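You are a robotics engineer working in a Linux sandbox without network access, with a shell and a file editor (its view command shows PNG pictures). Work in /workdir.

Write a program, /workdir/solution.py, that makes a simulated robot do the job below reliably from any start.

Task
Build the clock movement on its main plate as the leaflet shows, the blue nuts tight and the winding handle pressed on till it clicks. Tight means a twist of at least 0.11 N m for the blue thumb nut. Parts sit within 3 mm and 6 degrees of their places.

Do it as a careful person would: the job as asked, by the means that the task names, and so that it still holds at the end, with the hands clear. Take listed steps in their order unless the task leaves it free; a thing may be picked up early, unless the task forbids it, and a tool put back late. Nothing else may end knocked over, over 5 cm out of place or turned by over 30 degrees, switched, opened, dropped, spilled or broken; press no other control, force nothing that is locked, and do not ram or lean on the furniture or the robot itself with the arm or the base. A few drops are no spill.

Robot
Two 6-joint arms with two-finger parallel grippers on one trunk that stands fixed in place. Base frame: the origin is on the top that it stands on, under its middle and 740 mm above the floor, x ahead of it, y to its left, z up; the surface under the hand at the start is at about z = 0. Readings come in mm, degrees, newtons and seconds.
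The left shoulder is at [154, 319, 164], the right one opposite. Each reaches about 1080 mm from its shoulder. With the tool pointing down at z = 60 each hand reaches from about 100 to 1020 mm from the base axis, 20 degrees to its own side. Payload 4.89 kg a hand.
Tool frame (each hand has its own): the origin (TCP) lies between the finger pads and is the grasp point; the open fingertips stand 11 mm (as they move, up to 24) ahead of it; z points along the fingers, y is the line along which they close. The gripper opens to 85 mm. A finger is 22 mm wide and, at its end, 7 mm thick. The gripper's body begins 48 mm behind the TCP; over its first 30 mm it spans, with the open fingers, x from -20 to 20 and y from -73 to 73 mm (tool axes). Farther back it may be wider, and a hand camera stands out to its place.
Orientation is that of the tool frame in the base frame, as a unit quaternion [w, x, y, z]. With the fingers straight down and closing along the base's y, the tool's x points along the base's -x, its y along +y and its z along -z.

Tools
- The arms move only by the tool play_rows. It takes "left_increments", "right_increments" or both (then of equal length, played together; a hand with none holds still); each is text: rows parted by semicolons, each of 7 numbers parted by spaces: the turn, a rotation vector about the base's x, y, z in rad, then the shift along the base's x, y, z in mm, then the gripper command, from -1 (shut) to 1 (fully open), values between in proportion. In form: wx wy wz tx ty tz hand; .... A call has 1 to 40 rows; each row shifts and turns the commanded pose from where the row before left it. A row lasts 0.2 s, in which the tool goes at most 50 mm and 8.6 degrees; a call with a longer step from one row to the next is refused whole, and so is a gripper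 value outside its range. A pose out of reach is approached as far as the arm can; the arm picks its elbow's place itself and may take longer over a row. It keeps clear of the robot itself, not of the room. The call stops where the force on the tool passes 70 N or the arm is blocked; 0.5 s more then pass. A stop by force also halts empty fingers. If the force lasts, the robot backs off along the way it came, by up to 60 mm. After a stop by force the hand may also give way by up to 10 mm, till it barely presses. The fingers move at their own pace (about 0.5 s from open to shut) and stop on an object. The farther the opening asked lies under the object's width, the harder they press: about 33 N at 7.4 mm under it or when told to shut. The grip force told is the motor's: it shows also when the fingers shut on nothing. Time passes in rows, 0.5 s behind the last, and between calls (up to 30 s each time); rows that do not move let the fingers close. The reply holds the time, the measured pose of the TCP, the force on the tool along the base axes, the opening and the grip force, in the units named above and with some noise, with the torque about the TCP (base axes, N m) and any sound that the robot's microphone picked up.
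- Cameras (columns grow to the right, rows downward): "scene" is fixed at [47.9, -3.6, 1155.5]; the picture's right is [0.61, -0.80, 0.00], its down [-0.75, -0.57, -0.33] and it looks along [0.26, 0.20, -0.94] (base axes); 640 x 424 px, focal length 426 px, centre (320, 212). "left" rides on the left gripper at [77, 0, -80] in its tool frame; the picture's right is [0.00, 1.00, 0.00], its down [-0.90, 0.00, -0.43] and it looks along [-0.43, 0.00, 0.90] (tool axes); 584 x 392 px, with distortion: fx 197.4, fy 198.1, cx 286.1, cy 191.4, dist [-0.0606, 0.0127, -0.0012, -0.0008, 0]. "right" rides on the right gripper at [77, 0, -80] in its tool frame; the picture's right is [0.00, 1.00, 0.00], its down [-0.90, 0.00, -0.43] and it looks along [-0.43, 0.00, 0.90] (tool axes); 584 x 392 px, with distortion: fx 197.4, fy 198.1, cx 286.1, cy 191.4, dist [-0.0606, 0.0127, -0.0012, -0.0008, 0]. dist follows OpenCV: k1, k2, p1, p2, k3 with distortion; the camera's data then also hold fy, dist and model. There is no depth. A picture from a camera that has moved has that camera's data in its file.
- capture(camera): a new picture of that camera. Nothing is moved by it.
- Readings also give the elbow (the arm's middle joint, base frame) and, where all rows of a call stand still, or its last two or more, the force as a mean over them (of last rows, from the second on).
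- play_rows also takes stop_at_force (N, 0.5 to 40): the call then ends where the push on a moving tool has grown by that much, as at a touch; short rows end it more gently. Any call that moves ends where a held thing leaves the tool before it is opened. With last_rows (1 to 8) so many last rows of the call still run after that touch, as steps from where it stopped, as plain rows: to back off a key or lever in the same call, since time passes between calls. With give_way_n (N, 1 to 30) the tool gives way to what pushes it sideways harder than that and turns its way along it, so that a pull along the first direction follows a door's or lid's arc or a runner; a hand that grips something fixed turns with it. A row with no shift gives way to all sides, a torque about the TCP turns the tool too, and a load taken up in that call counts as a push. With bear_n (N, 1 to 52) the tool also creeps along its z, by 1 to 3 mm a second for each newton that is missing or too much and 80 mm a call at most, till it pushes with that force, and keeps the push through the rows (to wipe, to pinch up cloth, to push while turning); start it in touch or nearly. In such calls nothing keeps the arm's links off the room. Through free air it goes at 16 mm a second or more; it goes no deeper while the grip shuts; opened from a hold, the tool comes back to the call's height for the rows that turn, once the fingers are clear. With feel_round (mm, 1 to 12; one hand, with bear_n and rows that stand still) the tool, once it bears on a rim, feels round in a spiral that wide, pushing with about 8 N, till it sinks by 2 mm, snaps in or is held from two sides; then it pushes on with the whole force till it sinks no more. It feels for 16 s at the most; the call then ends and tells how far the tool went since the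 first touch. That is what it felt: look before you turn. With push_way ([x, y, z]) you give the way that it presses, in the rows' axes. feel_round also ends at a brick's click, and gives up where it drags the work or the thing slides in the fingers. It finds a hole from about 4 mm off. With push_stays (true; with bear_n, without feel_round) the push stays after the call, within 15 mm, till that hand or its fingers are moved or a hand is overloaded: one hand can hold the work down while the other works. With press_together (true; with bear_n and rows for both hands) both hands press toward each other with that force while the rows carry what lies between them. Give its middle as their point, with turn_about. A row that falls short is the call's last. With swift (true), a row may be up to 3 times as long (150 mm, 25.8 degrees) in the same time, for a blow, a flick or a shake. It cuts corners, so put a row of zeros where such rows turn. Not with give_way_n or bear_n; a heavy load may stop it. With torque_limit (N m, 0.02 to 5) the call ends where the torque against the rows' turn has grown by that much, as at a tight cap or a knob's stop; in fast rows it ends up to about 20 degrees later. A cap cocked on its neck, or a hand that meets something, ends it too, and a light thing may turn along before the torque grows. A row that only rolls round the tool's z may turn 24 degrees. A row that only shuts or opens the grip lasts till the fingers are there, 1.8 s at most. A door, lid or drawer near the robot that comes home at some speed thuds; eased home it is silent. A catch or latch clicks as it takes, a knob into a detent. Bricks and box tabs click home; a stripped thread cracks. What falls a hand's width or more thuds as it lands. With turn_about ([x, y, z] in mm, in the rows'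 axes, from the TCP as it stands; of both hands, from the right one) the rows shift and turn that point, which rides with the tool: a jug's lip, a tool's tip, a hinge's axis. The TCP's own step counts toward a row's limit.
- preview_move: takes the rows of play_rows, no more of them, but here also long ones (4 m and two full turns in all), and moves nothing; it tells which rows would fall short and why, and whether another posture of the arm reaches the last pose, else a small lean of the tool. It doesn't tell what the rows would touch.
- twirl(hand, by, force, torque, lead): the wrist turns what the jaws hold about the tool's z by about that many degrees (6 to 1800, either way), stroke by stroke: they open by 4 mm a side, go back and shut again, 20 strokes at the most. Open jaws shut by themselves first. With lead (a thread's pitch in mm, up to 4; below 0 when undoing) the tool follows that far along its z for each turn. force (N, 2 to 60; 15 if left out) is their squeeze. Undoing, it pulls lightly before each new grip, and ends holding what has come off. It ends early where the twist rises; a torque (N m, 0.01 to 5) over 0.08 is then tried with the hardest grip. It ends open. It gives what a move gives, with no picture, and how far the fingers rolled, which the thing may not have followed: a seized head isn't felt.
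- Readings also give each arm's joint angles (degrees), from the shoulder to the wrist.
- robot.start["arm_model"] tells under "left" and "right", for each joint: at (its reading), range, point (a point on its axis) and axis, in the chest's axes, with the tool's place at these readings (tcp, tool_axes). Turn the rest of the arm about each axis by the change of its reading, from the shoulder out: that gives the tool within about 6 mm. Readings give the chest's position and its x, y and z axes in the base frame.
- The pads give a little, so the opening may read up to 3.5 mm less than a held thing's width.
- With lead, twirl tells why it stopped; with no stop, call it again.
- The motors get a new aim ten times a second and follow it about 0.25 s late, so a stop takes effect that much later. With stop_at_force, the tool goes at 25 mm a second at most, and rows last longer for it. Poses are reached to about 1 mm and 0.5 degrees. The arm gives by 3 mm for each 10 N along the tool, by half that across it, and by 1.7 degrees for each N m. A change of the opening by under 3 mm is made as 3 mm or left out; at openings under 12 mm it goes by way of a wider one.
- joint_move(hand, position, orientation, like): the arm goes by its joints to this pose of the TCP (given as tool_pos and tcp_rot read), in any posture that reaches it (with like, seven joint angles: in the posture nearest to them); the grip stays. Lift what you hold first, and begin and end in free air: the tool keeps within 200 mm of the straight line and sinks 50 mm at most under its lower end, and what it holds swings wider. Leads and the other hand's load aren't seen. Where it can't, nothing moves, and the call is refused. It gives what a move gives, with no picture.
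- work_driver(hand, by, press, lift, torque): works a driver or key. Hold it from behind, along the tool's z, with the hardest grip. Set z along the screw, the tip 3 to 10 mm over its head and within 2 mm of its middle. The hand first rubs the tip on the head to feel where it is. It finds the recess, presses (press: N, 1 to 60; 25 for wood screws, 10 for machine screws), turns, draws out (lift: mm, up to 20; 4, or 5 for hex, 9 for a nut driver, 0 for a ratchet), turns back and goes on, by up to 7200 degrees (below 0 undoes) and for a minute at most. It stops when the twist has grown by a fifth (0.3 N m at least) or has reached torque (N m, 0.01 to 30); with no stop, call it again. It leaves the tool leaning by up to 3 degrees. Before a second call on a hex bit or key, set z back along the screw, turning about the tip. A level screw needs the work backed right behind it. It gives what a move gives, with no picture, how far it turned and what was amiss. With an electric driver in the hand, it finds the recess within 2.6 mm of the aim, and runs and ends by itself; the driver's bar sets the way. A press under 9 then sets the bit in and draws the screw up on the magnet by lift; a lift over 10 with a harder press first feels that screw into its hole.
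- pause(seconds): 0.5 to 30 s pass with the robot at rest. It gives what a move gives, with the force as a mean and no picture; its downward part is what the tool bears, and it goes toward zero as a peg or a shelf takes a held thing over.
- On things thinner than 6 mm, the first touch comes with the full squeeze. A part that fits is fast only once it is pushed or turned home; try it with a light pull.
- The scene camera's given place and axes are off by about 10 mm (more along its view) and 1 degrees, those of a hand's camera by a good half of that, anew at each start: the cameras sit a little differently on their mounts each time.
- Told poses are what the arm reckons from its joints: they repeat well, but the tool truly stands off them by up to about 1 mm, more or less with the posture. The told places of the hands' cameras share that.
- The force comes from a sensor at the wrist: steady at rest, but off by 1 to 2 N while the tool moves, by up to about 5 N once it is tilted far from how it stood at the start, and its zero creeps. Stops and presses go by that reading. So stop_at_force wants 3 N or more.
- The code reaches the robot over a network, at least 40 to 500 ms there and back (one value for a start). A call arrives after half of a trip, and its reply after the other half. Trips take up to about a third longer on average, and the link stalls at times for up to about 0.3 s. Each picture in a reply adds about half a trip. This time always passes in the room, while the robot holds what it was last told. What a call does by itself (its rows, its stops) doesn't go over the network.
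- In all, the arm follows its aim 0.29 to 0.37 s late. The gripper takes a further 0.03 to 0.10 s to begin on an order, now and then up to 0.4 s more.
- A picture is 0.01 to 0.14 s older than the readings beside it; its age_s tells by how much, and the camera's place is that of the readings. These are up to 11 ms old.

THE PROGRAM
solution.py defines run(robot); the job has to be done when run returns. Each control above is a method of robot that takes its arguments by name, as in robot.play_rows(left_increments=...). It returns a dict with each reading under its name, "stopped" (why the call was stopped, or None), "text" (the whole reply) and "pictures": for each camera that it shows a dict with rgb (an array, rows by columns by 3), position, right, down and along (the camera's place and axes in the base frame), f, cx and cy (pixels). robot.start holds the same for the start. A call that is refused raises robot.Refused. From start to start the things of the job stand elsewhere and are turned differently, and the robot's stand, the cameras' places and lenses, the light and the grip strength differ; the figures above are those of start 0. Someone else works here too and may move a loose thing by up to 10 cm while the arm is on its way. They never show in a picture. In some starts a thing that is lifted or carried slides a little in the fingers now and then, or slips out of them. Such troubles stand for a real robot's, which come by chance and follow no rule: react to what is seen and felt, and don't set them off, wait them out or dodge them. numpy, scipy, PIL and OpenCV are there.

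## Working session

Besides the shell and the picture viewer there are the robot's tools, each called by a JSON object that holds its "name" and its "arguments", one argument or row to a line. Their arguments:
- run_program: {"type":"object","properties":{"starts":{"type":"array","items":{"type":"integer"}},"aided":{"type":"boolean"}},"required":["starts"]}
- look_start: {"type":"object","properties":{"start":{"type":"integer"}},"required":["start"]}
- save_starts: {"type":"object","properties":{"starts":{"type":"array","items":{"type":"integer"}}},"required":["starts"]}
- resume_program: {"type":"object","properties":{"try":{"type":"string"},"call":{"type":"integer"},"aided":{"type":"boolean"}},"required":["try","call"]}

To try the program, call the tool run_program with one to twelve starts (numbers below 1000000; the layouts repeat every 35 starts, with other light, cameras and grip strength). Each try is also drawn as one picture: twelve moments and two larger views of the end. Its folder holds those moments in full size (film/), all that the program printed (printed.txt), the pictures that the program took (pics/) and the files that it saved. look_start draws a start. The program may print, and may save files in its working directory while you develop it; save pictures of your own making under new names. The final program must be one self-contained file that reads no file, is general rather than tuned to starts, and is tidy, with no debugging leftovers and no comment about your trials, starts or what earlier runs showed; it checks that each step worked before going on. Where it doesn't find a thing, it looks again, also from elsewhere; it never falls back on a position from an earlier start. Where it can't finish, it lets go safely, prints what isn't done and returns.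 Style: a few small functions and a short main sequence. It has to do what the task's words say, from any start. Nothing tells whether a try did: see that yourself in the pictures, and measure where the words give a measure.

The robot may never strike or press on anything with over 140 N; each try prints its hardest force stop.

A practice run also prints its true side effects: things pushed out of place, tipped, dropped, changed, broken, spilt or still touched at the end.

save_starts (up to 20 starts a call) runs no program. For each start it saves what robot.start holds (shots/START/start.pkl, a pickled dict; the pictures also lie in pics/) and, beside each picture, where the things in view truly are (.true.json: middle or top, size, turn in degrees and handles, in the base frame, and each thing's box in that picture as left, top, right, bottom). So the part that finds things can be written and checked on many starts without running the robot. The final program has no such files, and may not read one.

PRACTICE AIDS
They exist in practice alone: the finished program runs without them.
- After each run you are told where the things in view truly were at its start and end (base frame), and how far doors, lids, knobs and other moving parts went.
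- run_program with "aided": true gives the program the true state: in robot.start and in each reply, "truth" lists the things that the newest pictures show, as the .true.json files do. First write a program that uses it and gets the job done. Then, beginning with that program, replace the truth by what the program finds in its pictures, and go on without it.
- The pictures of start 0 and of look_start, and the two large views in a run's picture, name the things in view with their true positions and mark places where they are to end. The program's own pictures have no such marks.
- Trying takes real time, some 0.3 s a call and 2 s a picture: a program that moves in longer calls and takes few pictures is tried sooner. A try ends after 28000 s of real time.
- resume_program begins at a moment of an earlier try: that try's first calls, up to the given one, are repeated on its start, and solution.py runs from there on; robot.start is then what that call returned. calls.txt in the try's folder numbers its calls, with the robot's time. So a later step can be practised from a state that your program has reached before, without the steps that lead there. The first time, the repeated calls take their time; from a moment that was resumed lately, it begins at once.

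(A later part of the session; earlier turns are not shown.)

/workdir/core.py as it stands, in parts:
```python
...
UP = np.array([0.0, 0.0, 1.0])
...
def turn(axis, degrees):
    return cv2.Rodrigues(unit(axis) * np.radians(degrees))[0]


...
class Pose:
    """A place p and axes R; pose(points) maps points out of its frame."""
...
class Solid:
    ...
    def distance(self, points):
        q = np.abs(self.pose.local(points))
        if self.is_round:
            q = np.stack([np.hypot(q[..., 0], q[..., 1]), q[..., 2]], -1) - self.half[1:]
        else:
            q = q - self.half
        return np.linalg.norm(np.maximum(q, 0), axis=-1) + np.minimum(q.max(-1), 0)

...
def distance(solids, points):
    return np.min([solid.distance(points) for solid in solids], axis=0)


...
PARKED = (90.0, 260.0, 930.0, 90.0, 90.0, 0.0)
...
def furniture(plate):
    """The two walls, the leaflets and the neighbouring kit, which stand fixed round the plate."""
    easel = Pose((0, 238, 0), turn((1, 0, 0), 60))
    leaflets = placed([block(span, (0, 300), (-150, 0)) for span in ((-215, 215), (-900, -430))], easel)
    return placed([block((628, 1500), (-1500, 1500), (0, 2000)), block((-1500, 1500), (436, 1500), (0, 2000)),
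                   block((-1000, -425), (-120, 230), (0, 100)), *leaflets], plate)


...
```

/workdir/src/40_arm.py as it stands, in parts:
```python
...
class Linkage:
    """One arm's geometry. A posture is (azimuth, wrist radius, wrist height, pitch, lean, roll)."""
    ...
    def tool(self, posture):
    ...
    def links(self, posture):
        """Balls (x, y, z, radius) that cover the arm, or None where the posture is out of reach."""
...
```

```bash
cd /workdir && cat src/35_vision.py src/40_arm.py
```

```text
# ---------------------------------------------------------------- seeing

# Each material's shades: mean and spread of log(R/G), log(B/G) and log(G / the bench's G).
SHADES = [(MAT, (-0.185, -0.21, -0.05), (0.035, 0.04, 0.45)),
          (WOOD, (0.20, -0.33, 0.05), (0.035, 0.05, 0.3)), (WOOD, (0.30, -0.52, -0.4), (0.06, 0.1, 0.4)),
          (BRASS, (0.24, -1.0, -0.2), (0.08, 0.3, 0.5)), (BRASS, (0.1, -0.55, 0.4), (0.07, 0.2, 0.2)),
          (COPPER, (0.45, -0.65, -0.3), (0.12, 0.2, 0.5)),
          (STEEL, (0, -0.03, -0.1), (0.05, 0.1, 0.7)),
          (BLUE, (-0.5, 0.7, -0.7), (0.25, 0.3, 0.7))]


class View:
    """A hand camera's picture. The hand's mount corrects the camera's told place."""

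    def __init__(self, picture, hand):
        self.hand, self.tool, self.opening = hand, hand.pose, hand.width
        axes = np.array([picture["right"], picture["down"], picture["along"]], float).T
        self.told = Pose(picture["position"], Rotation.from_matrix(axes).as_matrix())
        self.focal = np.array([picture["f"], picture.get("fy", picture["f"])])
        self.centre = np.array([picture["cx"], picture["cy"]])
        self.lens = np.array(picture.get("dist", np.zeros(5)), float)
        self.rgb = np.array(picture["rgb"], np.uint8)
        self.size = np.array(self.rgb.shape[1::-1])

    @property
    def pose(self):
        return self.told @ self.hand.mount

    def project(self, points):
        q = self.pose.local(points)
        depth = np.maximum(q[..., 2], 1e-3)
        x, y = np.clip(q[..., 0] / depth, -2, 2), np.clip(q[..., 1] / depth, -2, 2)
        k1, k2, p1, p2, k3 = self.lens
        r2 = x * x + y * y
        gain = 1 + r2 * (k1 + r2 * (k2 + r2 * k3))
        bent = [x * gain + 2 * p1 * x * y + p2 * (r2 + 2 * x * x), y * gain + 2 * p2 * x * y + p1 * (r2 + 2 * y * y)]
        return np.stack(bent, -1) * self.focal + self.centre

    def rays(self, pixels):
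        matrix = np.r_[np.c_[np.diag(self.focal), self.centre], [[0, 0, 1]]]
        flat = cv2.undistortPointsIter(np.reshape(pixels, (-1, 1, 2)).astype(float), matrix, self.lens, None, None,
                                       (cv2.TERM_CRITERIA_COUNT, 12, 0))[:, 0]
        return (np.c_[flat, np.ones(len(flat))] @ self.pose.R.T).reshape(*np.shape(pixels)[:-1], 3)

    def holds(self, pixels, border=3):
        return ((pixels > border) & (pixels < self.size - 1 - border)).all(-1)

    def own_hand(self):
        return placed(gripper(self.opening), self.tool)

    def slopes(self):
        """Gradients of brightness and of two colour differences."""
        mix = np.array([[0.33, 0.34, 0.33], [0.9, -0.9, 0], [0.45, 0.45, -0.9]], np.float32)
        image = cv2.GaussianBlur(np.float32(self.rgb) ** 0.7 @ mix.T, (0, 0), 0.6)
        return [cv2.Scharr(image, -1, *order, scale=1 / 32) for order in ((1, 0), (0, 1))]

    def shades(self):
        """Log colours, rid of the camera's tint and exposure by the look of the mat and the wood."""
        r, g, b = cv2.split(np.log(cv2.GaussianBlur(np.float32(self.rgb), (0, 0), 0.6) + 4))
        shades = np.dstack([r - g, b - g, g])
        errors = np.vstack([shades[g > 4] - mean for _, mean, _ in SHADES[:2]])
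        errors = errors[np.abs(errors[:, :2]).max(1) < 0.1]
        return shades - (np.median(errors, axis=0) if len(errors) > 500 else np.float32([0, 0, 5]))

    def likeness(self):
        """The log likelihood of each material at each pixel."""
        density = np.full((*self.rgb.shape[:2], 6), 0.02, np.float32)
        for material, mean, spread in SHADES:
            off = np.square((self.shades - np.float32(mean)) / np.float32(spread)).sum(-1)
            density[..., material] += (1 + off / 8) ** -5.5 / (15 * np.prod(spread))
        return np.log(density)

    def contrast(self, pixels, normals):
        dx, dy = (sample(slope, pixels, cv2.INTER_CUBIC) for slope in self.slopes)
        return np.linalg.norm(dx * normals[..., :1] + dy * normals[..., 1:], axis=-1)


def sample(image, pixels, how=cv2.INTER_LINEAR):
    """The image at a 2-D array of pixel places."""
    return cv2.remap(image, np.float32(pixels), None, how)


def visible_edges(view, solids, screens=(), spacing=1.5):
    """Edge points of the solids that show in the view, with their pixels and normals in the picture."""
    eye = view.pose.p
    outlines = [solid.outline(eye, spacing) for solid in solids]
    points, tangents = (np.vstack(column) for column in zip(*outlines))
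    owner = np.concatenate([np.full(len(own), i) for i, (own, _) in enumerate(outlines)])
    colour = np.array([solid.colour for solid in solids])[owner]
    pixels = view.project(points)
    shown = view.holds(pixels)
    for i, solid in enumerate(solids):
        shown &= solid.entry(eye, points - eye, -0.15) > 1
        shown &= (owner == i) | (colour != solid.colour) | (solid.distance(points + 0.3 * unit(points - eye)) > -0.05)
    for solid in (*view.own_hand, *screens):
        shown &= solid.entry(eye, points - eye, 0.8) > 1
    along = view.project(points + 0.1 * tangents) - pixels
    return points[shown], pixels[shown], unit(along[shown, ::-1] * [1, -1])


def edge_offsets(view, pixels, normals, reach):
    """How far the picture's nearest strong edge lies from each point along its normal, and its weight."""
    steps = np.arange(-reach - 0.5, reach + 0.6, 0.5)
    profile = view.contrast(pixels[:, None] + steps[:, None] * normals[:, None], normals[:, None])
    before, here, after = profile[:, :-2], profile[:, 1:-1], profile[:, 2:]
    merit = (here > before) * (here >= after) * np.sqrt(here) * np.exp(-(steps[1:-1] / reach) ** 2)
    best = np.arange(len(pixels)), merit.argmax(1)
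    before, here, after = before[best], here[best], after[best]
    fine = np.clip(0.25 * (after - before) / np.maximum(2 * here - before - after, 1e-6), -0.25, 0.25)
    return steps[1:-1][best[1]] + fine, (merit[best] > 0) * here ** 2 / (here ** 2 + 0.6)


def edge_equations(view, solids, origin, reach, screens, spacing):
    """Rows (effect of a pose step about origin), pixel offsets and weights for one view."""
    points, pixels, normals = visible_edges(view, solids, screens, spacing)
    if len(points) == 0:
        return np.zeros((0, 6)), np.zeros(0), np.zeros(0)
    pull = np.stack([((view.project(points + 0.1 * e) - pixels) * normals).sum(1) * 10 for e in np.eye(3)], 1)
    return np.c_[pull, np.cross(points - origin, pull)], *edge_offsets(view, pixels, normals, reach)


def robust_step(rows, offsets, weights, reach, slack, strayed):
    """The step that best explains the offsets, while the total change stays near its slack."""
    step, prior = np.zeros(rows.shape[1]), 1 / np.square(slack)
    for scale in (reach, reach / 2, reach / 3.5, reach / 3.5):
        w = weights / (1 + ((offsets - rows @ step) / scale) ** 2) ** 2
        step = np.linalg.solve(rows.T * w @ rows + np.diag(prior), rows.T * w @ offsets - prior * strayed)
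    return step


def fit_edges(shape, pose, views, slack, reaches=(4, 3, 2, 1.5, 1.5), screens=(), spacing=1.5):
    """Moves the shape onto the views' edges; slack is how freely (mm, rad), in the base's axes."""
    start = pose
    for reach in reaches:
        solids = placed(shape, pose)
        equations = [edge_equations(view, solids, pose.p, reach, screens, spacing) for view in views]
        rows, offsets, weights = (np.concatenate(column) for column in zip(*equations))
        pose = pose.nudged(robust_step(rows, offsets, weights, reach, slack, start.step_to(pose)))
    return pose


def edge_support(shape, pose, views, screens=(), spacing=1.5):
    """The share of the shape's visible edges that the views bear out."""
    found = [edge_equations(view, placed(shape, pose), pose.p, 2, screens, spacing)[1:] for view in views]
    offsets, weights = (np.concatenate(column) for column in zip(*found))
    return float((weights * np.exp(-(offsets / 0.9) ** 2)).sum() / (len(offsets) + 5))


def picture_shift(view, solids, reach, spacing=3):
    """Edge points of the solids, and the pixel shift that lays them best on the picture's edges."""
    points, pixels, normals = visible_edges(view, solids, spacing=spacing)
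    shifts = np.array(list(itertools.product(range(-reach, reach + 1), repeat=2)))
    if len(points) == 0:
        return points, np.zeros(2)
    strength = view.contrast(pixels[:, None] + shifts, normals[:, None])
    return points, shifts[(strength / (strength + 2)).sum(0).argmax()]


def calibrate(hand, plate, views):
    """Finds the camera's true mount and the plate's pose together; returns the latter."""
    slack = np.array([30, 30, 2, 0.004, 0.004, 0.2, 8, 8, 8, 0.02, 0.02, 0.02])
    strayed = np.zeros(12)
    for round_, reach in enumerate((12, 12, 4, 3, 2, 1.5, 1.5)):
        solids, equations = placed(PLATE, plate), []
        for view in views:
            rows, offsets, weights = edge_equations(view, solids, view.pose.p, reach, (), 3)
            if round_ < 2:
                offsets = visible_edges(view, solids, spacing=3)[2] @ picture_shift(view, solids, 18 - 10 * round_)[1]
                weights = np.ones(len(offsets))
            on_plate = np.c_[rows[:, :3], rows[:, 3:] + np.cross(view.pose.p - plate.p, rows[:, :3])]
            on_mount = -np.c_[rows[:, :3] @ view.told.R, rows[:, 3:] @ view.told.R]
            equations.append((np.c_[on_plate, on_mount], offsets, weights * (0.01 if round_ < 2 else 0.1)))
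        step = robust_step(*(np.concatenate(column) for column in zip(*equations)), reach, slack, strayed)
        plate, hand.mount, strayed = plate.nudged(step[:6]), hand.mount.nudged(step[6:]), strayed + step
    return plate


def ground_plan(view, points):
    """The likeliest material at a 2-D array of points; -1 where they are out of view."""
    pixels = view.project(points)
    materials = sample(np.uint8(view.likeness.argmax(-1)), pixels, cv2.INTER_NEAREST)
    return np.where(view.holds(pixels), materials.astype(int), -1)


def spot_plate(view):
    """The plate's rough pose, as a grey oblong with the mat all round it, or None."""
    x, y = np.meshgrid(np.arange(-600, 600, 3), np.arange(-450, 450, 3))
    found = []
    for yaw in range(-120, -59, 3):
        frame = Pose((*view.pose.p[:2], 0), turn(UP, yaw))
        plan = ground_plan(view, frame(np.dstack([x, y, 0 * x + 12])))
        inner, whole, rim = (cv2.boxFilter(np.float32(plan == material), -1, size, normalize=False)
                             for material, size in ((STEEL, (75, 47)), (MAT, (75, 47)), (MAT, (85, 57))))
        merit = (inner - whole) / (75 * 47) + (rim - whole) / (85 * 57 - 75 * 47)
        best = np.unravel_index(merit.argmax(), merit.shape)
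        found.append((merit[best], Pose(frame((x[best], y[best], 0)), frame.R)))
    merit, pose = max(found, key=lambda item: item[0])
    return pose if merit > 1.15 else None
# ---------------------------------------------------------------- the arms

UPPER_ARM, FOREARM, WRIST_LINK, HAND_LENGTH = 425.0, 392.0, 100.0, 242.0
SHOULDER_OFFSET, WRIST_OFFSET = 138.0, 134.0
PARKED = (90.0, 260.0, 930.0, 90.0, 90.0, 0.0)


class Linkage:
    """One arm's geometry. A posture is (azimuth, wrist radius, wrist height, pitch, lean, roll)."""

    def __init__(self, start, side):
        self.foot = np.add(start["arm_model"][side]["point"][0], start["chest position"])
        self.mirror = np.array([1.0, -np.sign(self.foot[1]), 1.0])

    def plane(self, azimuth):
        return heading(azimuth) * self.mirror, heading(azimuth + 90) * self.mirror

    def posture(self, tool):
        wrist = tool.p - HAND_LENGTH * tool.axis - self.foot
        x, y, z = (wrist * self.mirror)
        radius = np.sqrt(max(x * x + y * y - WRIST_OFFSET ** 2, 0))
        azimuth = np.degrees(np.arctan2(y, x) - np.arctan2(WRIST_OFFSET, radius))
        out, side = self.plane(azimuth)
        pitch = np.degrees(np.arctan2(tool.axis @ out, -tool.axis[2]))
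        link = np.cos(np.radians(pitch)) * out + np.sin(np.radians(pitch)) * UP
        roll = np.degrees(np.arctan2(tool.R[:, 1] @ link, -tool.R[:, 0] @ link))
        return np.array([azimuth, radius, z + self.foot[2], 90 - pitch, angle(tool.axis, side), roll])

    def tool(self, posture):
        azimuth, radius, height, pitch, lean, roll = posture
        out, side = self.plane(azimuth)
        pitch, lean, roll = np.radians([pitch, lean, roll])
        link = np.sin(pitch) * out + np.cos(pitch) * UP
        z = np.cos(lean) * side + np.sin(lean) * (np.cos(pitch) * out - np.sin(pitch) * UP)
        x = -np.cos(roll) * link + np.sin(roll) * np.cross(z, -link)
        wrist = self.foot + radius * out + WRIST_OFFSET * side + (height - self.foot[2]) * UP
        return Pose(wrist + HAND_LENGTH * z, np.c_[x, np.cross(z, x), z])

    def links(self, posture):
        """Balls (x, y, z, radius) that cover the arm, or None where the posture is out of reach."""
        azimuth, radius, height, pitch, lean, roll = posture
        out, side = self.plane(azimuth)
        r = radius - WRIST_LINK * np.sin(np.radians(pitch))
        h = height - self.foot[2] - WRIST_LINK * np.cos(np.radians(pitch))
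        bend = (r * r + h * h - UPPER_ARM ** 2 - FOREARM ** 2) / (2 * UPPER_ARM * FOREARM)
        if not -0.94 < bend < 0.97 or abs(roll) > 168 or radius < 180 or abs(azimuth) > 165 or not 25 < lean < 155:
            return None
        bend = np.arccos(bend)
        lift = np.arctan2(r, h) - np.arctan2(FOREARM * np.sin(bend), UPPER_ARM + FOREARM * np.cos(bend))
        elbow = self.foot + UPPER_ARM * (np.sin(lift) * out + np.cos(lift) * UP)
        knuckle = self.foot + r * out + h * UP
        tool = self.tool(posture)
        wrist = tool.p - HAND_LENGTH * tool.axis
        chain = [(self.foot + SHOULDER_OFFSET * side, 62), (elbow + SHOULDER_OFFSET * side, 62), (elbow, 62),
                 (knuckle, 45), (knuckle + WRIST_OFFSET * side, 55), (wrist, 55), (tool.p - 120 * tool.axis, 45)]
        return np.vstack([np.linspace(np.r_[a], np.r_[b], 6) for a, b in zip(chain, chain[1:])])

    def arc(self, start, goal):
        """Tool poses from start to goal, swinging round the arm's foot."""
        a, b = self.posture(start), self.posture(goal)
        count = 1
        while True:
            poses = [self.tool(posture) for posture in np.linspace(a, b, count + 1)]
            for pose, z in zip(poses, np.linspace(start.p[2], goal.p[2], count + 1)):
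                pose.p[2] = z
            steps = np.array([p.step_to(q) for p, q in zip(poses, poses[1:])])
            excess = max(np.linalg.norm(steps[:, :3], axis=1).max() / 49, np.linalg.norm(steps[:, 3:], axis=1).max() / 0.147)
            if excess <= 1:
                return poses
            count = max(count + 1, int(count * excess))


def row_text(steps, grip):
    return "; ".join(" ".join(f"{v:.5f}" for v in (*step[3:], *step[:3], grip)) for step in steps)


class Hand:
    """One arm with its gripper and camera."""

    def __init__(self, robot, side):
        self.robot, self.side = robot, side
        self.linkage = Linkage(robot.start, side)
        self.reply = robot.start
        self.opening = 85.0
        self.mount = Pose()
        self.plate = None

    def reading(self, name):
        return np.array(self.reply[f"{self.side}_{name}"])

    @property
    def pose(self):
        w, x, y, z = self.reading("tcp_rot")
        return Pose(self.reading("tool_pos"), Rotation.from_quat([x, y, z, w]).as_matrix())

    @property
    def width(self):
        return float(self.reading("grip_width"))

    def play(self, steps, **options):
        """Plays the steps; tells whether something stopped them."""
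        for i in range(0, len(steps), 40):
            rows = {f"{self.side}_increments": row_text(steps[i:i + 40], self.opening / 42.5 - 1)}
            self.reply = self.robot.play_rows(**rows, **options)
            if self.reply["stopped"]:
                return True
        return False

    def allows(self, poses):
        """Whether the arm can go through these poses without meeting the robot."""
        poses = [poses[i] for i in np.unique(np.linspace(0, len(poses) - 1, 41).round().astype(int))]
        rows = row_text([a.step_to(b) for a, b in zip(poses, poses[1:])], self.opening / 42.5 - 1)
        try:
            return "every row is in reach" in self.robot.preview_move(**{f"{self.side}_increments": rows})["text"]
        except self.robot.Refused:
            return False

    def look(self):
        return View(self.robot.capture(camera=self.side)["pictures"][self.side], self)

    def follow(self, poses, rest=1, **options):
        return self.play([a.step_to(b) for a, b in zip(poses, poses[1:])] + [np.zeros(6)] * rest, **options)

    def slide(self, goal, pace=45.0, **options):
        return self.follow(line(self.pose, goal, pace), **options)

    def grip(self, opening):
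        self.opening = opening
        self.play([np.zeros(6)] * 2)


def line(start, goal, pace=45.0):
    step = start.step_to(goal)
    count = int(max(1, np.ceil(np.linalg.norm(step[:3]) / pace), np.ceil(np.linalg.norm(step[3:]) / 0.147)))
    return [start.nudged(step * k / count) for k in range(count + 1)]
```

```bash
cd /workdir && cat src/50_cell.py solution.py dv.py mont.py tab.py
```

```text
# ---------------------------------------------------------------- getting about

TRAVEL = 170.0
STAND = [drum(106, 0, 40), block((-50, 50), (-30, 30), (40, 105)),
         bar((-20, 0, 100), (-140, 0, 1000), 44, 44, normal=unit((15, 0, 2)))]


def furniture(plate):
    """The two walls, the leaflets and the neighbouring kit, which stand fixed round the plate."""
    easel = Pose((0, 238, 0), turn((1, 0, 0), 60))
    leaflets = placed([block(span, (0, 300), (-150, 0)) for span in ((-215, 215), (-900, -430))], easel)
    return placed([block((628, 1500), (-1500, 1500), (0, 2000)), block((-1500, 1500), (436, 1500), (0, 2000)),
                   block((-1000, -425), (-120, 230), (0, 100)), *leaflets], plate)


@functools.cache
def hand_skin(opening):
    """Points on the fingers' ends, and sparser ones on the rest of the hand."""
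    solids = gripper(opening)
    return skin(solids[:4], 2.5), skin(solids[4:], 7)


def gap(points, solids, most=15.0):
    """The least distance from the points to the solids, up to most."""
    middle = points.mean(0)
    reach = np.linalg.norm(points - middle, axis=1).max() + most
    return min([most] + [solid.distance(points).min() for solid in solids if solid.distance(middle) < reach])


def raised(pose, height=TRAVEL):
    return pose + UP * max(0.0, height - pose.p[2])


def viewpoints(target, height, yaw, tilt=0.0):
    """Tool poses from which the camera sees the target, those nearest to the wish first."""
    choices = itertools.product(range(-180, 180, 20), (0, -0.5, 0.5, -1, 1, -1.6, 1.6), (0, 25, 60, 110, 180))
    for swerve, aside, extra in sorted(choices, key=lambda c: abs(c[0]) / 50 + abs(c[1]) * 1.5 + c[2] / 50):
        axes = turn(UP, yaw + swerve) @ turn((0, 1, 0), -tilt) @ DOWN
        far = height + extra
        yield Pose(target + axes @ (0.4 * (far + 80) - 77, aside * far, -far), axes)


class Cell:
    """Both hands, of which one works while the other is parked, and all they must keep clear of."""

    def __init__(self, robot):
        self.hands = Hand(robot, "left"), Hand(robot, "right")
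        self.hand = self.hands[0]
        self.body = STAND + [drum(156, 0, 235, at=hand.linkage.foot[:2]) for hand in self.hands]
        self.furniture, self.fixed, self.parts = [], [], []
        self.park(self.hands[1])

    def park(self, hand):
        start = raised(hand.pose)
        poses = [*line(hand.pose, start), *hand.linkage.arc(start, hand.linkage.tool(PARKED))]
        if hand.follow(poses) or np.linalg.norm(hand.pose.p - poses[-1].p) > 30:
            raise Trouble(f"the {hand.side} arm could not be parked")

    def use(self, hand):
        if hand is not self.hand:
            self.park(self.hand)
            self.hand = hand

    def obstacles(self, but=None):
        return self.fixed + [solid for part in self.parts if part is not but for solid in part.solids]

    def arm_fits(self, hand, tool, obstacles=()):
        links = hand.linkage.links(hand.linkage.posture(tool))
        if links is None:
            return False
        low = links[links[:, 2] - links[:, 3] < 100]
        return (all((solid.distance(links[:, :3]) > links[:, 3] + 12).all() for solid in self.furniture)
                and all((solid.distance(low[:, :3]) > low[:, 3] + 5).all() for solid in obstacles if len(low))
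                and (low[:, 2] > low[:, 3] + 15).all())

    def clearance(self, hand, tool, opening, obstacles):
        """How far the hand stays from everything at this pose; negative where the arm cannot be there."""
        if not self.arm_fits(hand, tool, obstacles):
            return -1.0
        fingers, rest = (tool(points) for points in hand_skin(round(opening)))
        solids = obstacles + self.furniture + self.body
        return min(gap(fingers, solids), gap(rest, solids, 19) - 4)

    def route(self, goal, onward=()):
        """Poses that lead up, over and down to the goal, from where the onward ones can follow; or None."""
        hand = self.hand
        start, end = raised(hand.pose), raised(goal)
        azimuth, radius, *_, roll = (hand.linkage.posture(start) + hand.linkage.posture(end)) / 2
        detours = [hand.linkage.tool((min(azimuth, 35), max(radius, 400), height, 90, 90, roll)) for height in (450, 560)]
        for stops in [(start, end)] + [(start, detour, end) for detour in detours]:
            across = [pose for a, b in zip(stops, stops[1:]) for pose in hand.linkage.arc(a, b)[1:]]
            poses = [*line(hand.pose, start), start, *across, *line(end, goal)]
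            if all(self.arm_fits(hand, pose) for pose in across) and hand.allows([*poses, *onward]):
                return poses
        return None

    def go(self, goal, onward=()):
        """Moves there if there is a way; tells whether there was."""
        poses = self.route(goal, onward)
        if poses and (self.hand.follow(poses) or np.linalg.norm(self.hand.pose.p - goal.p) > 6):
            raise Trouble(f"the way was cut short: {self.hand.reply['stopped']}")
        return poses is not None

    def look_at(self, target, height, yaw, tilt=0.0):
        """A list with one picture of the target, empty if the working hand finds no viewpoint."""
        hand, obstacles = self.hand, self.obstacles()
        free = (pose for pose in viewpoints(target, height, yaw, tilt)
                if self.clearance(hand, pose, max(hand.opening, hand.width), obstacles) > 12)
        return [hand.look()] if any(self.go(pose) for pose in itertools.islice(free, 8)) else []


def find_plate(cell):
    for x, y, yaw in ((260, -100, 0), (330, 50, 180), (300, -280, 90), (300, 250, 0)):
        for view in cell.look_at(np.array([x + 70.0, y, 0]), 320, yaw):
            plate = spot_plate(view)
            if plate:
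                cell.furniture, cell.fixed = furniture(plate), placed(PLATE, plate)
                return plate
    raise Trouble("the main plate was not found")


def measure_plate(cell, hand, plate):
    """Calibrates the hand's camera on the plate, and notes where that hand finds the plate."""
    cell.use(hand)
    views = []
    for x, y, yaw, tilt in ((-45, 0, -80, 0), (0, 0, -30, 25), (45, 10, 0, 0), (-45, -10, 30, 0),
                            (45, 0, 80, 0), (0, 0, 120, 25), (0, 0, 170, 0)):
        views += cell.look_at(plate((x, y, 26)), 100, yaw, tilt)
    hand.plate = calibrate(hand, plate, views)
    cell.furniture, cell.fixed = furniture(hand.plate), placed(PLATE, hand.plate)
    return views


def survey_views(cell, plate):
    views = []
    for row, y in enumerate((-170, 10, 180)):
        for column, x in enumerate((-330, -200, -70, 70, 250)[::1 if row % 2 else -1]):
            views += cell.look_at(plate((x, y, 0)), 140, (0, 90, 170, 90)[(column + 2 * row) % 4])
    return views
import sys,time,pickle; sys.path.insert(0,'/workdir')
from core import *
np.set_printoptions(precision=2,suppress=True,linewidth=200)
def run(robot):
    t0=time.time(); truth={}
    cap=robot.capture
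    log=[]
    class Rec:
        def __getattr__(s,n): return getattr(robot,n)
        def capture(s,camera):
            r=robot.capture(camera=camera); h=cell.hand
            log.append((camera,r['pictures'][camera],h.pose.p,h.pose.R,h.width))
            for t in r.get('truth',[]): truth[t['name'],tuple(np.round(np.array(t['centre'])/6))]=t
            return r
    cell=Cell(Rec()); L,R=cell.hands
    plate=find_plate(cell); n=[len(log)]
    v=measure_plate(cell,L,plate); n+=[len(log)]
    survey_views(cell,L.plate); n+=[len(log)]
    try:
        w=measure_plate(cell,R,L.plate); n+=[len(log)]
        print(plate.p[:2],[(h.plate.p,Rotation.from_matrix(h.plate.R).as_rotvec(degrees=True)[2].round(2),round(edge_support(PLATE,h.plate,x,spacing=3),2)) for h,x in((L,v),(R,w))],n,int(time.time()-t0))
    finally:
        pickle.dump(dict(log=log,n=n,truth=list(truth.values()),start=robot.start),open('survey.pkl','wb'))
"""offline helpers"""
import json,glob,pickle,types,os
from core import *
from mont import mont
np.set_printoptions(precision=2,suppress=True,linewidth=160)
def fakehand(x=None):
    h=types.SimpleNamespace(mount=Pose(),pose=None,width=85.)
    if x is not None: h.mount=Pose(x[3:6],Rotation.from_rotvec(x[:3]).as_matrix())
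    return h
def pngview(f,hand,width=85.):
    c=json.load(open(f[:-4]+'.json'));c['rgb']=cv2.imread(f)[:,:,::-1]
    A=np.array([c['right'],c['down'],c['along']]).T;N=np.array([[0,1,0],[-.9026,0,-.4305],[-.4305,0,.9026]]).T
    R=A@N.T;hand.pose=Pose(c['position']-R@[77,0,-79.5],R);hand.width=width
    v=View(c,hand);v.name=os.path.basename(f)[:3];return v
def overlay(v,solids,centre=None,r=40,sc=4,spacing=1.5,screens=(),raw=False):
    im=v.rgb[:,:,::-1];o=np.zeros(2,int)
    if centre is not None:
        o=np.round(v.project(centre)).astype(int)-r
        im=cv2.getRectSubPix(np.ascontiguousarray(im),(2*r+1,2*r+1),tuple(map(float,o+r)))
    im=cv2.resize(im,None,fx=sc,fy=sc,interpolation=cv2.INTER_CUBIC)
    if not raw and len(solids):
        p,px,n=visible_edges(v,solids,screens,spacing)
        for q in (px-o+.5)*sc-.5: cv2.circle(im,tuple(np.round(q*16).astype(int)),10,(255,0,255),-1,cv2.LINE_AA,4)
    return im
def dimfit(make,par,groups,reaches=(3,2,2,1.5,1.5,1.5),spacing=2,mount=None,sig=None,quiet=False):
    """groups: list of [pose, views, slack6]; fits named dims (and poses, and mount of hand)"""
    names=list(par);x=np.array([par[n] for n in names],float);x0=x.copy();n=len(x);G=len(groups)
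    for reach in reaches:
        base=make(dict(zip(names,x)));pert=[make(dict(zip(names,x+.05*e))) for e in np.eye(n)]
        A=[];B=[];W=[]
        for gi,(pose,views,sl) in enumerate(groups):
            sol=placed(base,pose)
            for v in views:
                pts,px,nr=visible_edges(v,sol,(),spacing)
                if not len(pts): continue
                rows,off,w=edge_equations(v,sol,pose.p,reach,(),spacing)
                allp=[s.outline(v.pose.p,spacing)[0] for s in sol];own=np.concatenate([np.full(len(a),i) for i,a in enumerate(allp)]);allp=np.vstack(allp)
                from scipy.spatial import cKDTree
                own=own[cKDTree(allp).query(pts)[1]]
                J=np.zeros((len(pts),n+6*G+6));J[:,n+6*gi:n+6*gi+6]=rows
                if mount is not None:
                    J[:,-6:]=-np.c_[rows[:,:3]@v.told.R,(rows[:,3:]+np.cross(pose.p-v.pose.p,rows[:,:3]))@v.told.R]
                for i,s in enumerate(sol):
                    m=own==i
                    if not m.any(): continue
                    loc=s.pose.local(pts[m]);inner=s.is_round&(np.hypot(loc[:,0],loc[:,1])<s.half[0]-.01)
                    for k in range(n):
                        t=pert[k][i];b=base[i]
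                        if np.array_equal(t.half,b.half) and np.array_equal(t.pose.p,b.pose.p) and t.bore==b.bore and np.array_equal(t.pose.R,b.pose.R): continue
                        l=loc*t.half/b.half
                        if s.bore: l[inner,:2]=loc[inner,:2]*t.bore/b.bore
                        J[m,k]=(((pose@t.pose)(l)-pts[m])*rows[m,:3]).sum(1)/.05
                A.append(J);B.append(off);W.append(w)
        slack=np.r_[[(sig or {}).get(k,2.) for k in names],np.concatenate([g[2] for g in groups]),[5,5,5,.02,.02,.02]]
        st=robust_step(np.vstack(A),np.concatenate(B),np.concatenate(W),reach,slack,np.r_[x-x0,np.zeros(6*G+6)])
        x+=st[:n]
        for gi,g in enumerate(groups): g[0]=g[0].nudged(st[n+6*gi:n+6*gi+6])
        if mount is not None: mount.mount=mount.mount.nudged(st[-6:])
    out={k:round(float(v),2) for k,v in zip(names,x)}
    if not quiet: print(out,[(g[0].p,round(g[0].tilt,1)) for g in groups])
    return out
import sys,cv2,glob,numpy as np,os
def mont(ims,cols,out,labels=None):
    h=max(i.shape[0] for i in ims);w=max(i.shape[1] for i in ims)
    rows=(len(ims)+cols-1)//cols;M=np.zeros((rows*h,cols*w,3),np.uint8)
    for k,i in enumerate(ims):
        i=np.ascontiguousarray(i if i.ndim==3 else np.dstack([i]*3)).astype(np.uint8)
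        if labels is not None: cv2.putText(i,str(labels[k]),(3,14),0,.5,(0,0,255),1)
        M[k//cols*h:k//cols*h+i.shape[0],k%cols*w:k%cols*w+i.shape[1]]=i
    cv2.imwrite(out,M)
if __name__=='__main__':
    fs=sys.argv[3:]; s=float(sys.argv[2])
    mont([cv2.resize(cv2.imread(f),None,fx=s,fy=s,interpolation=cv2.INTER_CUBIC if s>1 else cv2.INTER_AREA) for f in fs],int(sys.argv[1]),'v/m.png',[os.path.basename(f)[:-4] for f in fs])
import json,sys,pickle
def truth(s):
    out={}
    for c in ['scene','right','left']:
        for t in json.load(open(f'shots/{s}/pics/000_{c}.true.json'))['things']:
            out[(t['name'],tuple(t['centre']))]=t
    return sorted(out.values(),key=lambda t:t['name'])
if __name__=='__main__':
  for s in map(int,sys.argv[1:]):
    d=pickle.load(open(f'shots/{s}/start.pkl','rb'))
    print('==',s,d['left_tool_pos'],d['right_tool_pos'],d['chest position'],d['pictures']['scene']['position'])
    for t in truth(s):
        print('  ',t['name'],[int(v) for v in t['centre']],[int(v) for v in t['size']],t['yaw'],t['tilt'],{k:v for k,v in t.items() if k not in('name','centre','size','yaw','tilt','box','foot_top_z')} or '')
```

View /workdir/start0/pics/000_scene.png

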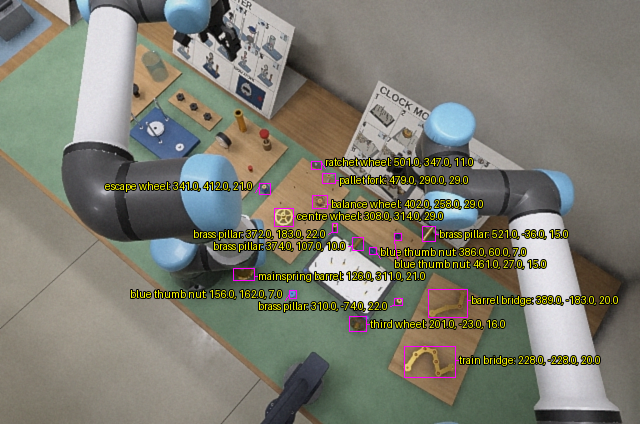

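View /workdir/v/leaflet.png

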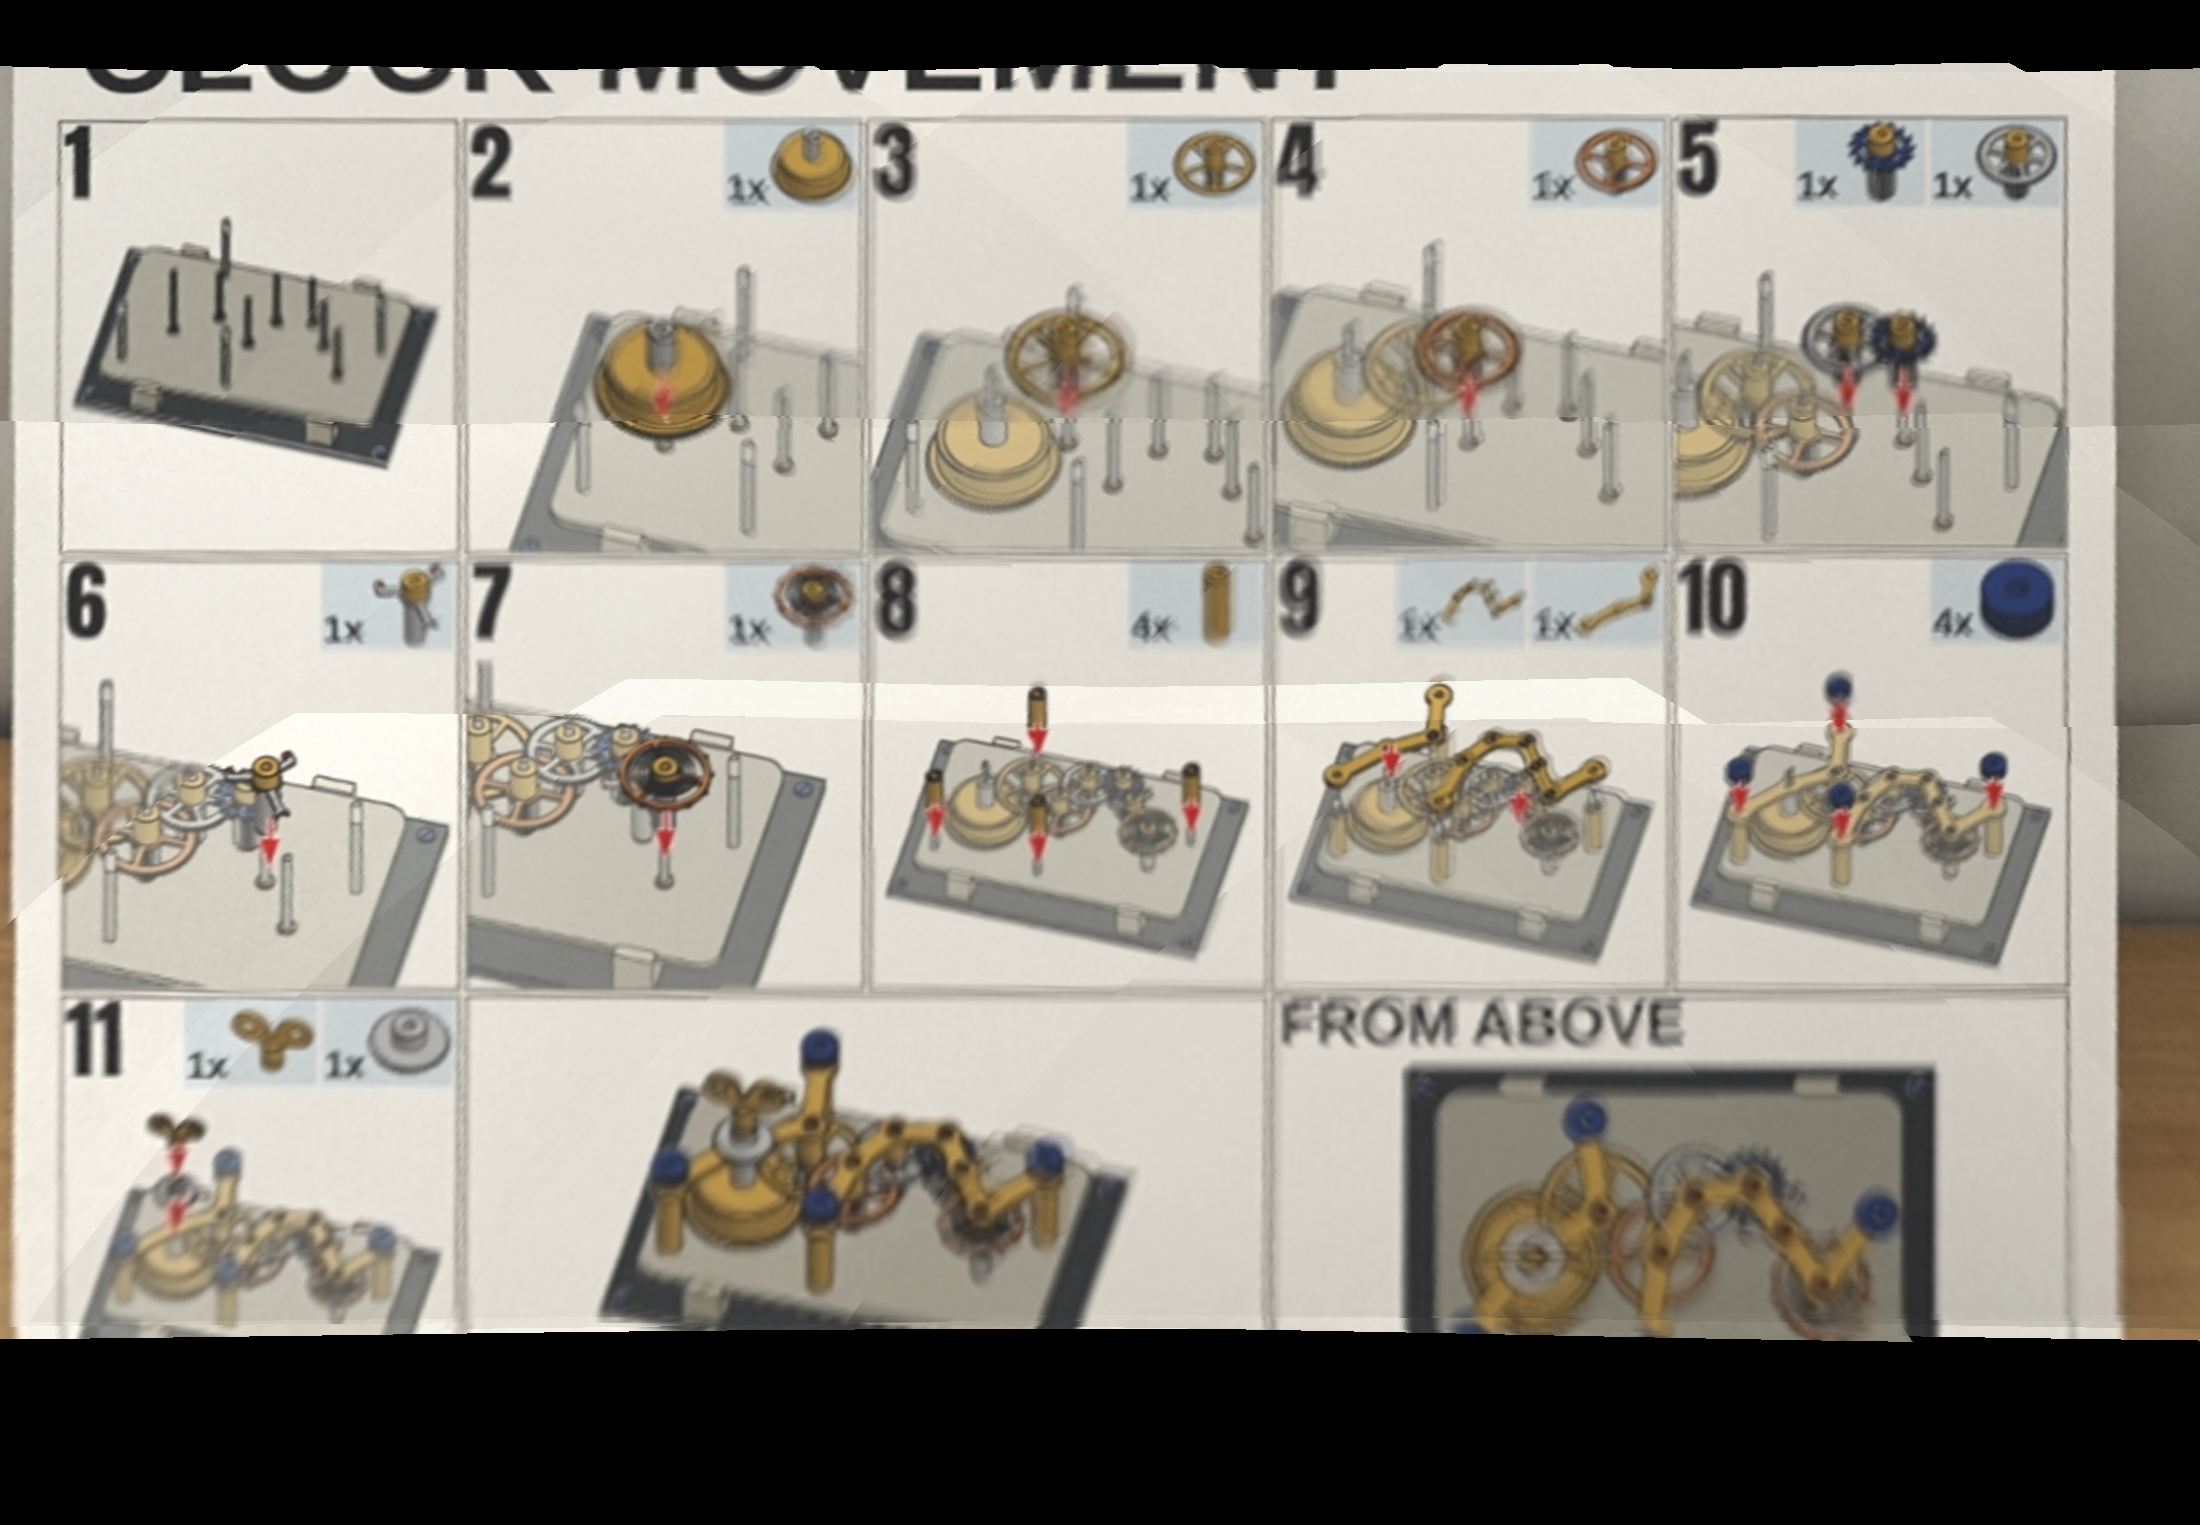

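```bash
cd /workdir && ls runs runs/016_start0 runs/016_start4 && cat runs/016_start0/printed.txt | tail -20 && tail -8 runs/016_start0/calls.txt | cut -c1-250 && python3 tab.py 0 4
```

```text
runs:
002_start1
004_start0
005_start0
006_start0
007_start0
008_start0
009_start0
010_start0
011_start0
012_start0
013_start0
014_start0
015_start0
016_start0
016_start4

runs/016_start0:
calls.txt
film
film.png
pics
printed.txt
solution.py
survey.pkl

runs/016_start4:
calls.txt
film
film.png
pics
printed.txt
solution.py
survey.pkl
Traceback (most recent call last):
  File "solution.py", line 20, in run
    w=measure_plate(cell,R,L.plate); n+=[len(log)]
  File "/workdir/core.py", line 723, in measure_plate
    hand.plate = calibrate(hand, plate, views)
                 ~~~~~~~~~^^^^^^^^^^^^^^^^^^^^
  File "/workdir/core.py", line 430, in calibrate
    step = robust_step(*(np.concatenate(column) for column in zip(*equations)), reach, slack, strayed)
TypeError: robust_step() missing 3 required positional arguments: 'reach', 'slack', and 'strayed'
65 148.3 s capture
66 148.8 s preview_move
67 157.2 s play_rows
68 157.6 s capture
69 158.2 s preview_move
70 162.5 s play_rows
71 162.9 s capture
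72 168.8 s play_rows
== 0 [478.7, 627.1, 333.0] [471.8, 49.7, 290.2] [0.1, 0.1, 164.1] [  47.9   -3.6 1155.5]
   balance wheel [402, 258, 29] [40, 39, 42] -90.0 0 
   barrel bridge [389, -183, 20] [73, 110, 4] -82.0 0 
   blue thumb nut [386, 60, 7] [18, 17, 13] 46.0 0 
   blue thumb nut [461, 27, 15] [18, 17, 13] -76.0 0 
   blue thumb nut [156, 162, 7] [18, 17, 13] 178.0 0 
   brass pillar [310, -74, 22] [12, 12, 44] 165.0 0 
   brass pillar [521, -36, 15] [12, 12, 44] -40.0 66 
   brass pillar [372, 183, 22] [12, 12, 44] 127.0 0 
   brass pillar [374, 107, 10] [12, 12, 44] 65.0 79 
   centre wheel [308, 314, 29] [51, 49, 42] -37.0 0 
   escape wheel [341, 412, 21] [28, 28, 42] 172.0 0 
   mainspring barrel [126, 311, 21] [57, 56, 42] -10.0 0 
   pallet fork [479, 290, 29] [32, 32, 42] -92.0 0 
   ratchet wheel [501, 347, 11] [30, 28, 11] -103.0 25 
   third wheel [201, -23, 16] [44, 43, 42] 137.0 55 
   train bridge [228, -228, 20] [116, 85, 4] -82.0 0 
== 4 [467.7, -82.5, 373.9] [501.5, -606.1, 292.0] [0.0, -0.0, 164.1] [ 106.7  -23.2 1033.8]
   balance wheel [529, -79, 21] [40, 39, 42] 114.0 0 
   barrel bridge [306, -577, 20] [73, 110, 4] -79.0 0 
   blue thumb nut [389, -245, 15] [18, 17, 13] 147.0 0 
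   blue thumb nut [435, -379, 15] [18, 17, 13] -167.0 0 
   brass pillar [360, 26, 22] [12, 12, 44] -88.0 0 
   brass pillar [223, -330, 28] [12, 12, 44] -160.0 0 
   brass pillar [448, -276, 30] [12, 12, 44] -71.0 0 
   brass pillar [514, -227, 22] [12, 12, 44] 4.0 0 
   centre wheel [115, -55, 21] [51, 49, 42] -9.0 0 
   clock movement leaflet [633, -352, 133] [420, 193, 265] -90.0 0 
   escape wheel [331, -179, 29] [28, 28, 42] 84.0 0 
   fourth wheel [203, -245, 14] [38, 37, 42] -156.0 64 
   mainspring barrel [77, -172, 21] [57, 56, 42] -166.0 0 
   ratchet wheel [446, -6, 14] [30, 28, 11] -36.0 0 
   third wheel [336, -109, 29] [44, 43, 42] 113.0 0 
   winding handle [386, -421, 11] [38, 11, 35] -31.0 101 
```

```bash
cd /workdir && cat > t.py <<'E'
from dv import *
d=pickle.load(open('runs/016_start0/survey.pkl','rb'))
st=d['start']
plate=Pose((291.4,70.1,0),turn(UP,-90))
F=furniture(plate)
for side in ('left','right'):
    lk=Linkage(st,side); print(side,lk.foot)
    L=lk.links(PARKED); print(lk.tool(PARKED).p)
    print([np.round((s.distance(L[:,:3])-L[:,3]).min()) for s in F])
    print(L[::6])
E
python3 t.py; for s in 1 2 3 5 6 7 8; do python3 tab.py $s | head -1; done; python3 -c "
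import pickle;print(pickle.load(open('/workdir/plates0.pkl','rb')))"
```

```text
left [ 60.1 420.1 164.1]
[-73.9 160.1 688. ]
[np.float64(663.0), np.float64(605.0), np.float64(206.0), np.float64(581.0), np.float64(572.0)]
[[-77.9  420.1  164.1   62.  ]
 [-77.9  451.56 587.93  62.  ]
 [ 60.1  451.56 587.93  62.  ]
 [ 60.1  260.1  930.    45.  ]
 [-73.9  260.1  930.    55.  ]
 [-73.9  160.1  930.    55.  ]]
right [  60.1 -419.9  164.1]
[ -73.9 -159.9  688. ]
[np.float64(45.0), np.float64(605.0), np.float64(889.0), np.float64(625.0), np.float64(1053.0)]
[[ -77.9  -419.9   164.1    62.  ]
 [ -77.9  -451.36  587.93   62.  ]
 [  60.1  -451.36  587.93   62.  ]
 [  60.1  -259.9   930.     45.  ]
 [ -73.9  -259.9   930.     55.  ]
 [ -73.9  -159.9   930.     55.  ]]
== 1 [572.4, 350.6, 287.0] [549.6, -113.9, 288.9] [0.1, -0.1, 164.0] [  98.6  -15.8 1093.7]
== 2 [426.4, 584.4, 311.1] [560.6, -24.5, 341.9] [0.1, 0.0, 164.0] [-116.9  -25.9 1356.1]
== 3 [582.9, 290.7, 307.4] [605.9, -250.5, 299.4] [-0.1, 0.2, 164.0] [-100.3  -48.4 1053. ]
== 5 [593.6, 173.3, 328.5] [613.7, -424.8, 322.8] [-0.0, 0.0, 164.2] [   6.2  126.3 1068.9]
== 6 [613.7, 268.8, 332.3] [508.7, -236.6, 357.0] [-0.1, -0.1, 164.2] [ -28.9 -138.7 1037.9]
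== 7 [514.8, 392.6, 327.5] [559.6, -44.5, 351.6] [-0.2, -0.1, 164.0] [  95.9   53.2 1048. ]
== 8 [631.3, 374.5, 316.5] [459.9, -115.9, 381.4] [0.1, -0.2, 164.0] [ 62.3 857.2 542.3]
{0: (np.float64(275.0), np.float64(70.0)), 1: (np.float64(266.0), np.float64(91.0)), 2: (np.float64(281.0), np.float64(70.0)), 3: (np.float64(290.0), np.float64(-17.0)), 4: (np.float64(293.0), np.float64(-320.0)), 5: (np.float64(311.0), np.float64(-116.0)), 6: (np.float64(296.0), np.float64(-41.0)), 7: (np.float64(305.0), np.float64(76.0)), 8: (np.float64(290.0), np.float64(-20.0)), 9: (np.float64(236.0), np.float64(16.0)), 10: (np.float64(308.0), np.float64(85.0)), 11: (np.float64(293.0), np.float64(52.0)), 12: (np.float64(287.0), np.float64(-26.0)), 13: (np.float64(284.0), np.float64(7.0)), 14: (np.float64(293.0), np.float64(79.0)), 15: (np.float64(314.0), np.float64(-8.0)), 16: (np.float64(215.0), np.float64(16.0)), 17: (np.float64(296.0), np.float64(-23.0)), 18: (np.float64(290.0), np.float64(58.0)), 19: (np.float64(239.0), np.float64(-77.0)), 20: (np.float64(278.0), np.float64(-44.0)), 21: (np.float64(293.0), np.float64(-17.0)), 22: (np.float64(377.0), np.float64(13.0)), 23: (np.float64(296.0), np.float64(-8.0)), 24: (np.float64(305.0), np.float64(-71.0)), 25: (np.float64(299.0), np.float64(-332.0)), 26: (np.float64(287.0), np.float64(-17.0)), 27: (np.float64(299.0), np.float64(61.0)), 28: (np.float64(296.0), np.float64(-26.0)), 29: (np.float64(296.0), np.float64(-29.0)), 30: (np.float64(248.0), np.float64(67.0)), 31: (np.float64(296.0), np.float64(73.0)), 32: (np.float64(302.0), np.float64(-14.0)), 33: (np.float64(293.0), np.float64(-29.0)), 34: (np.float64(302.0), np.float64(-35.0))}
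```

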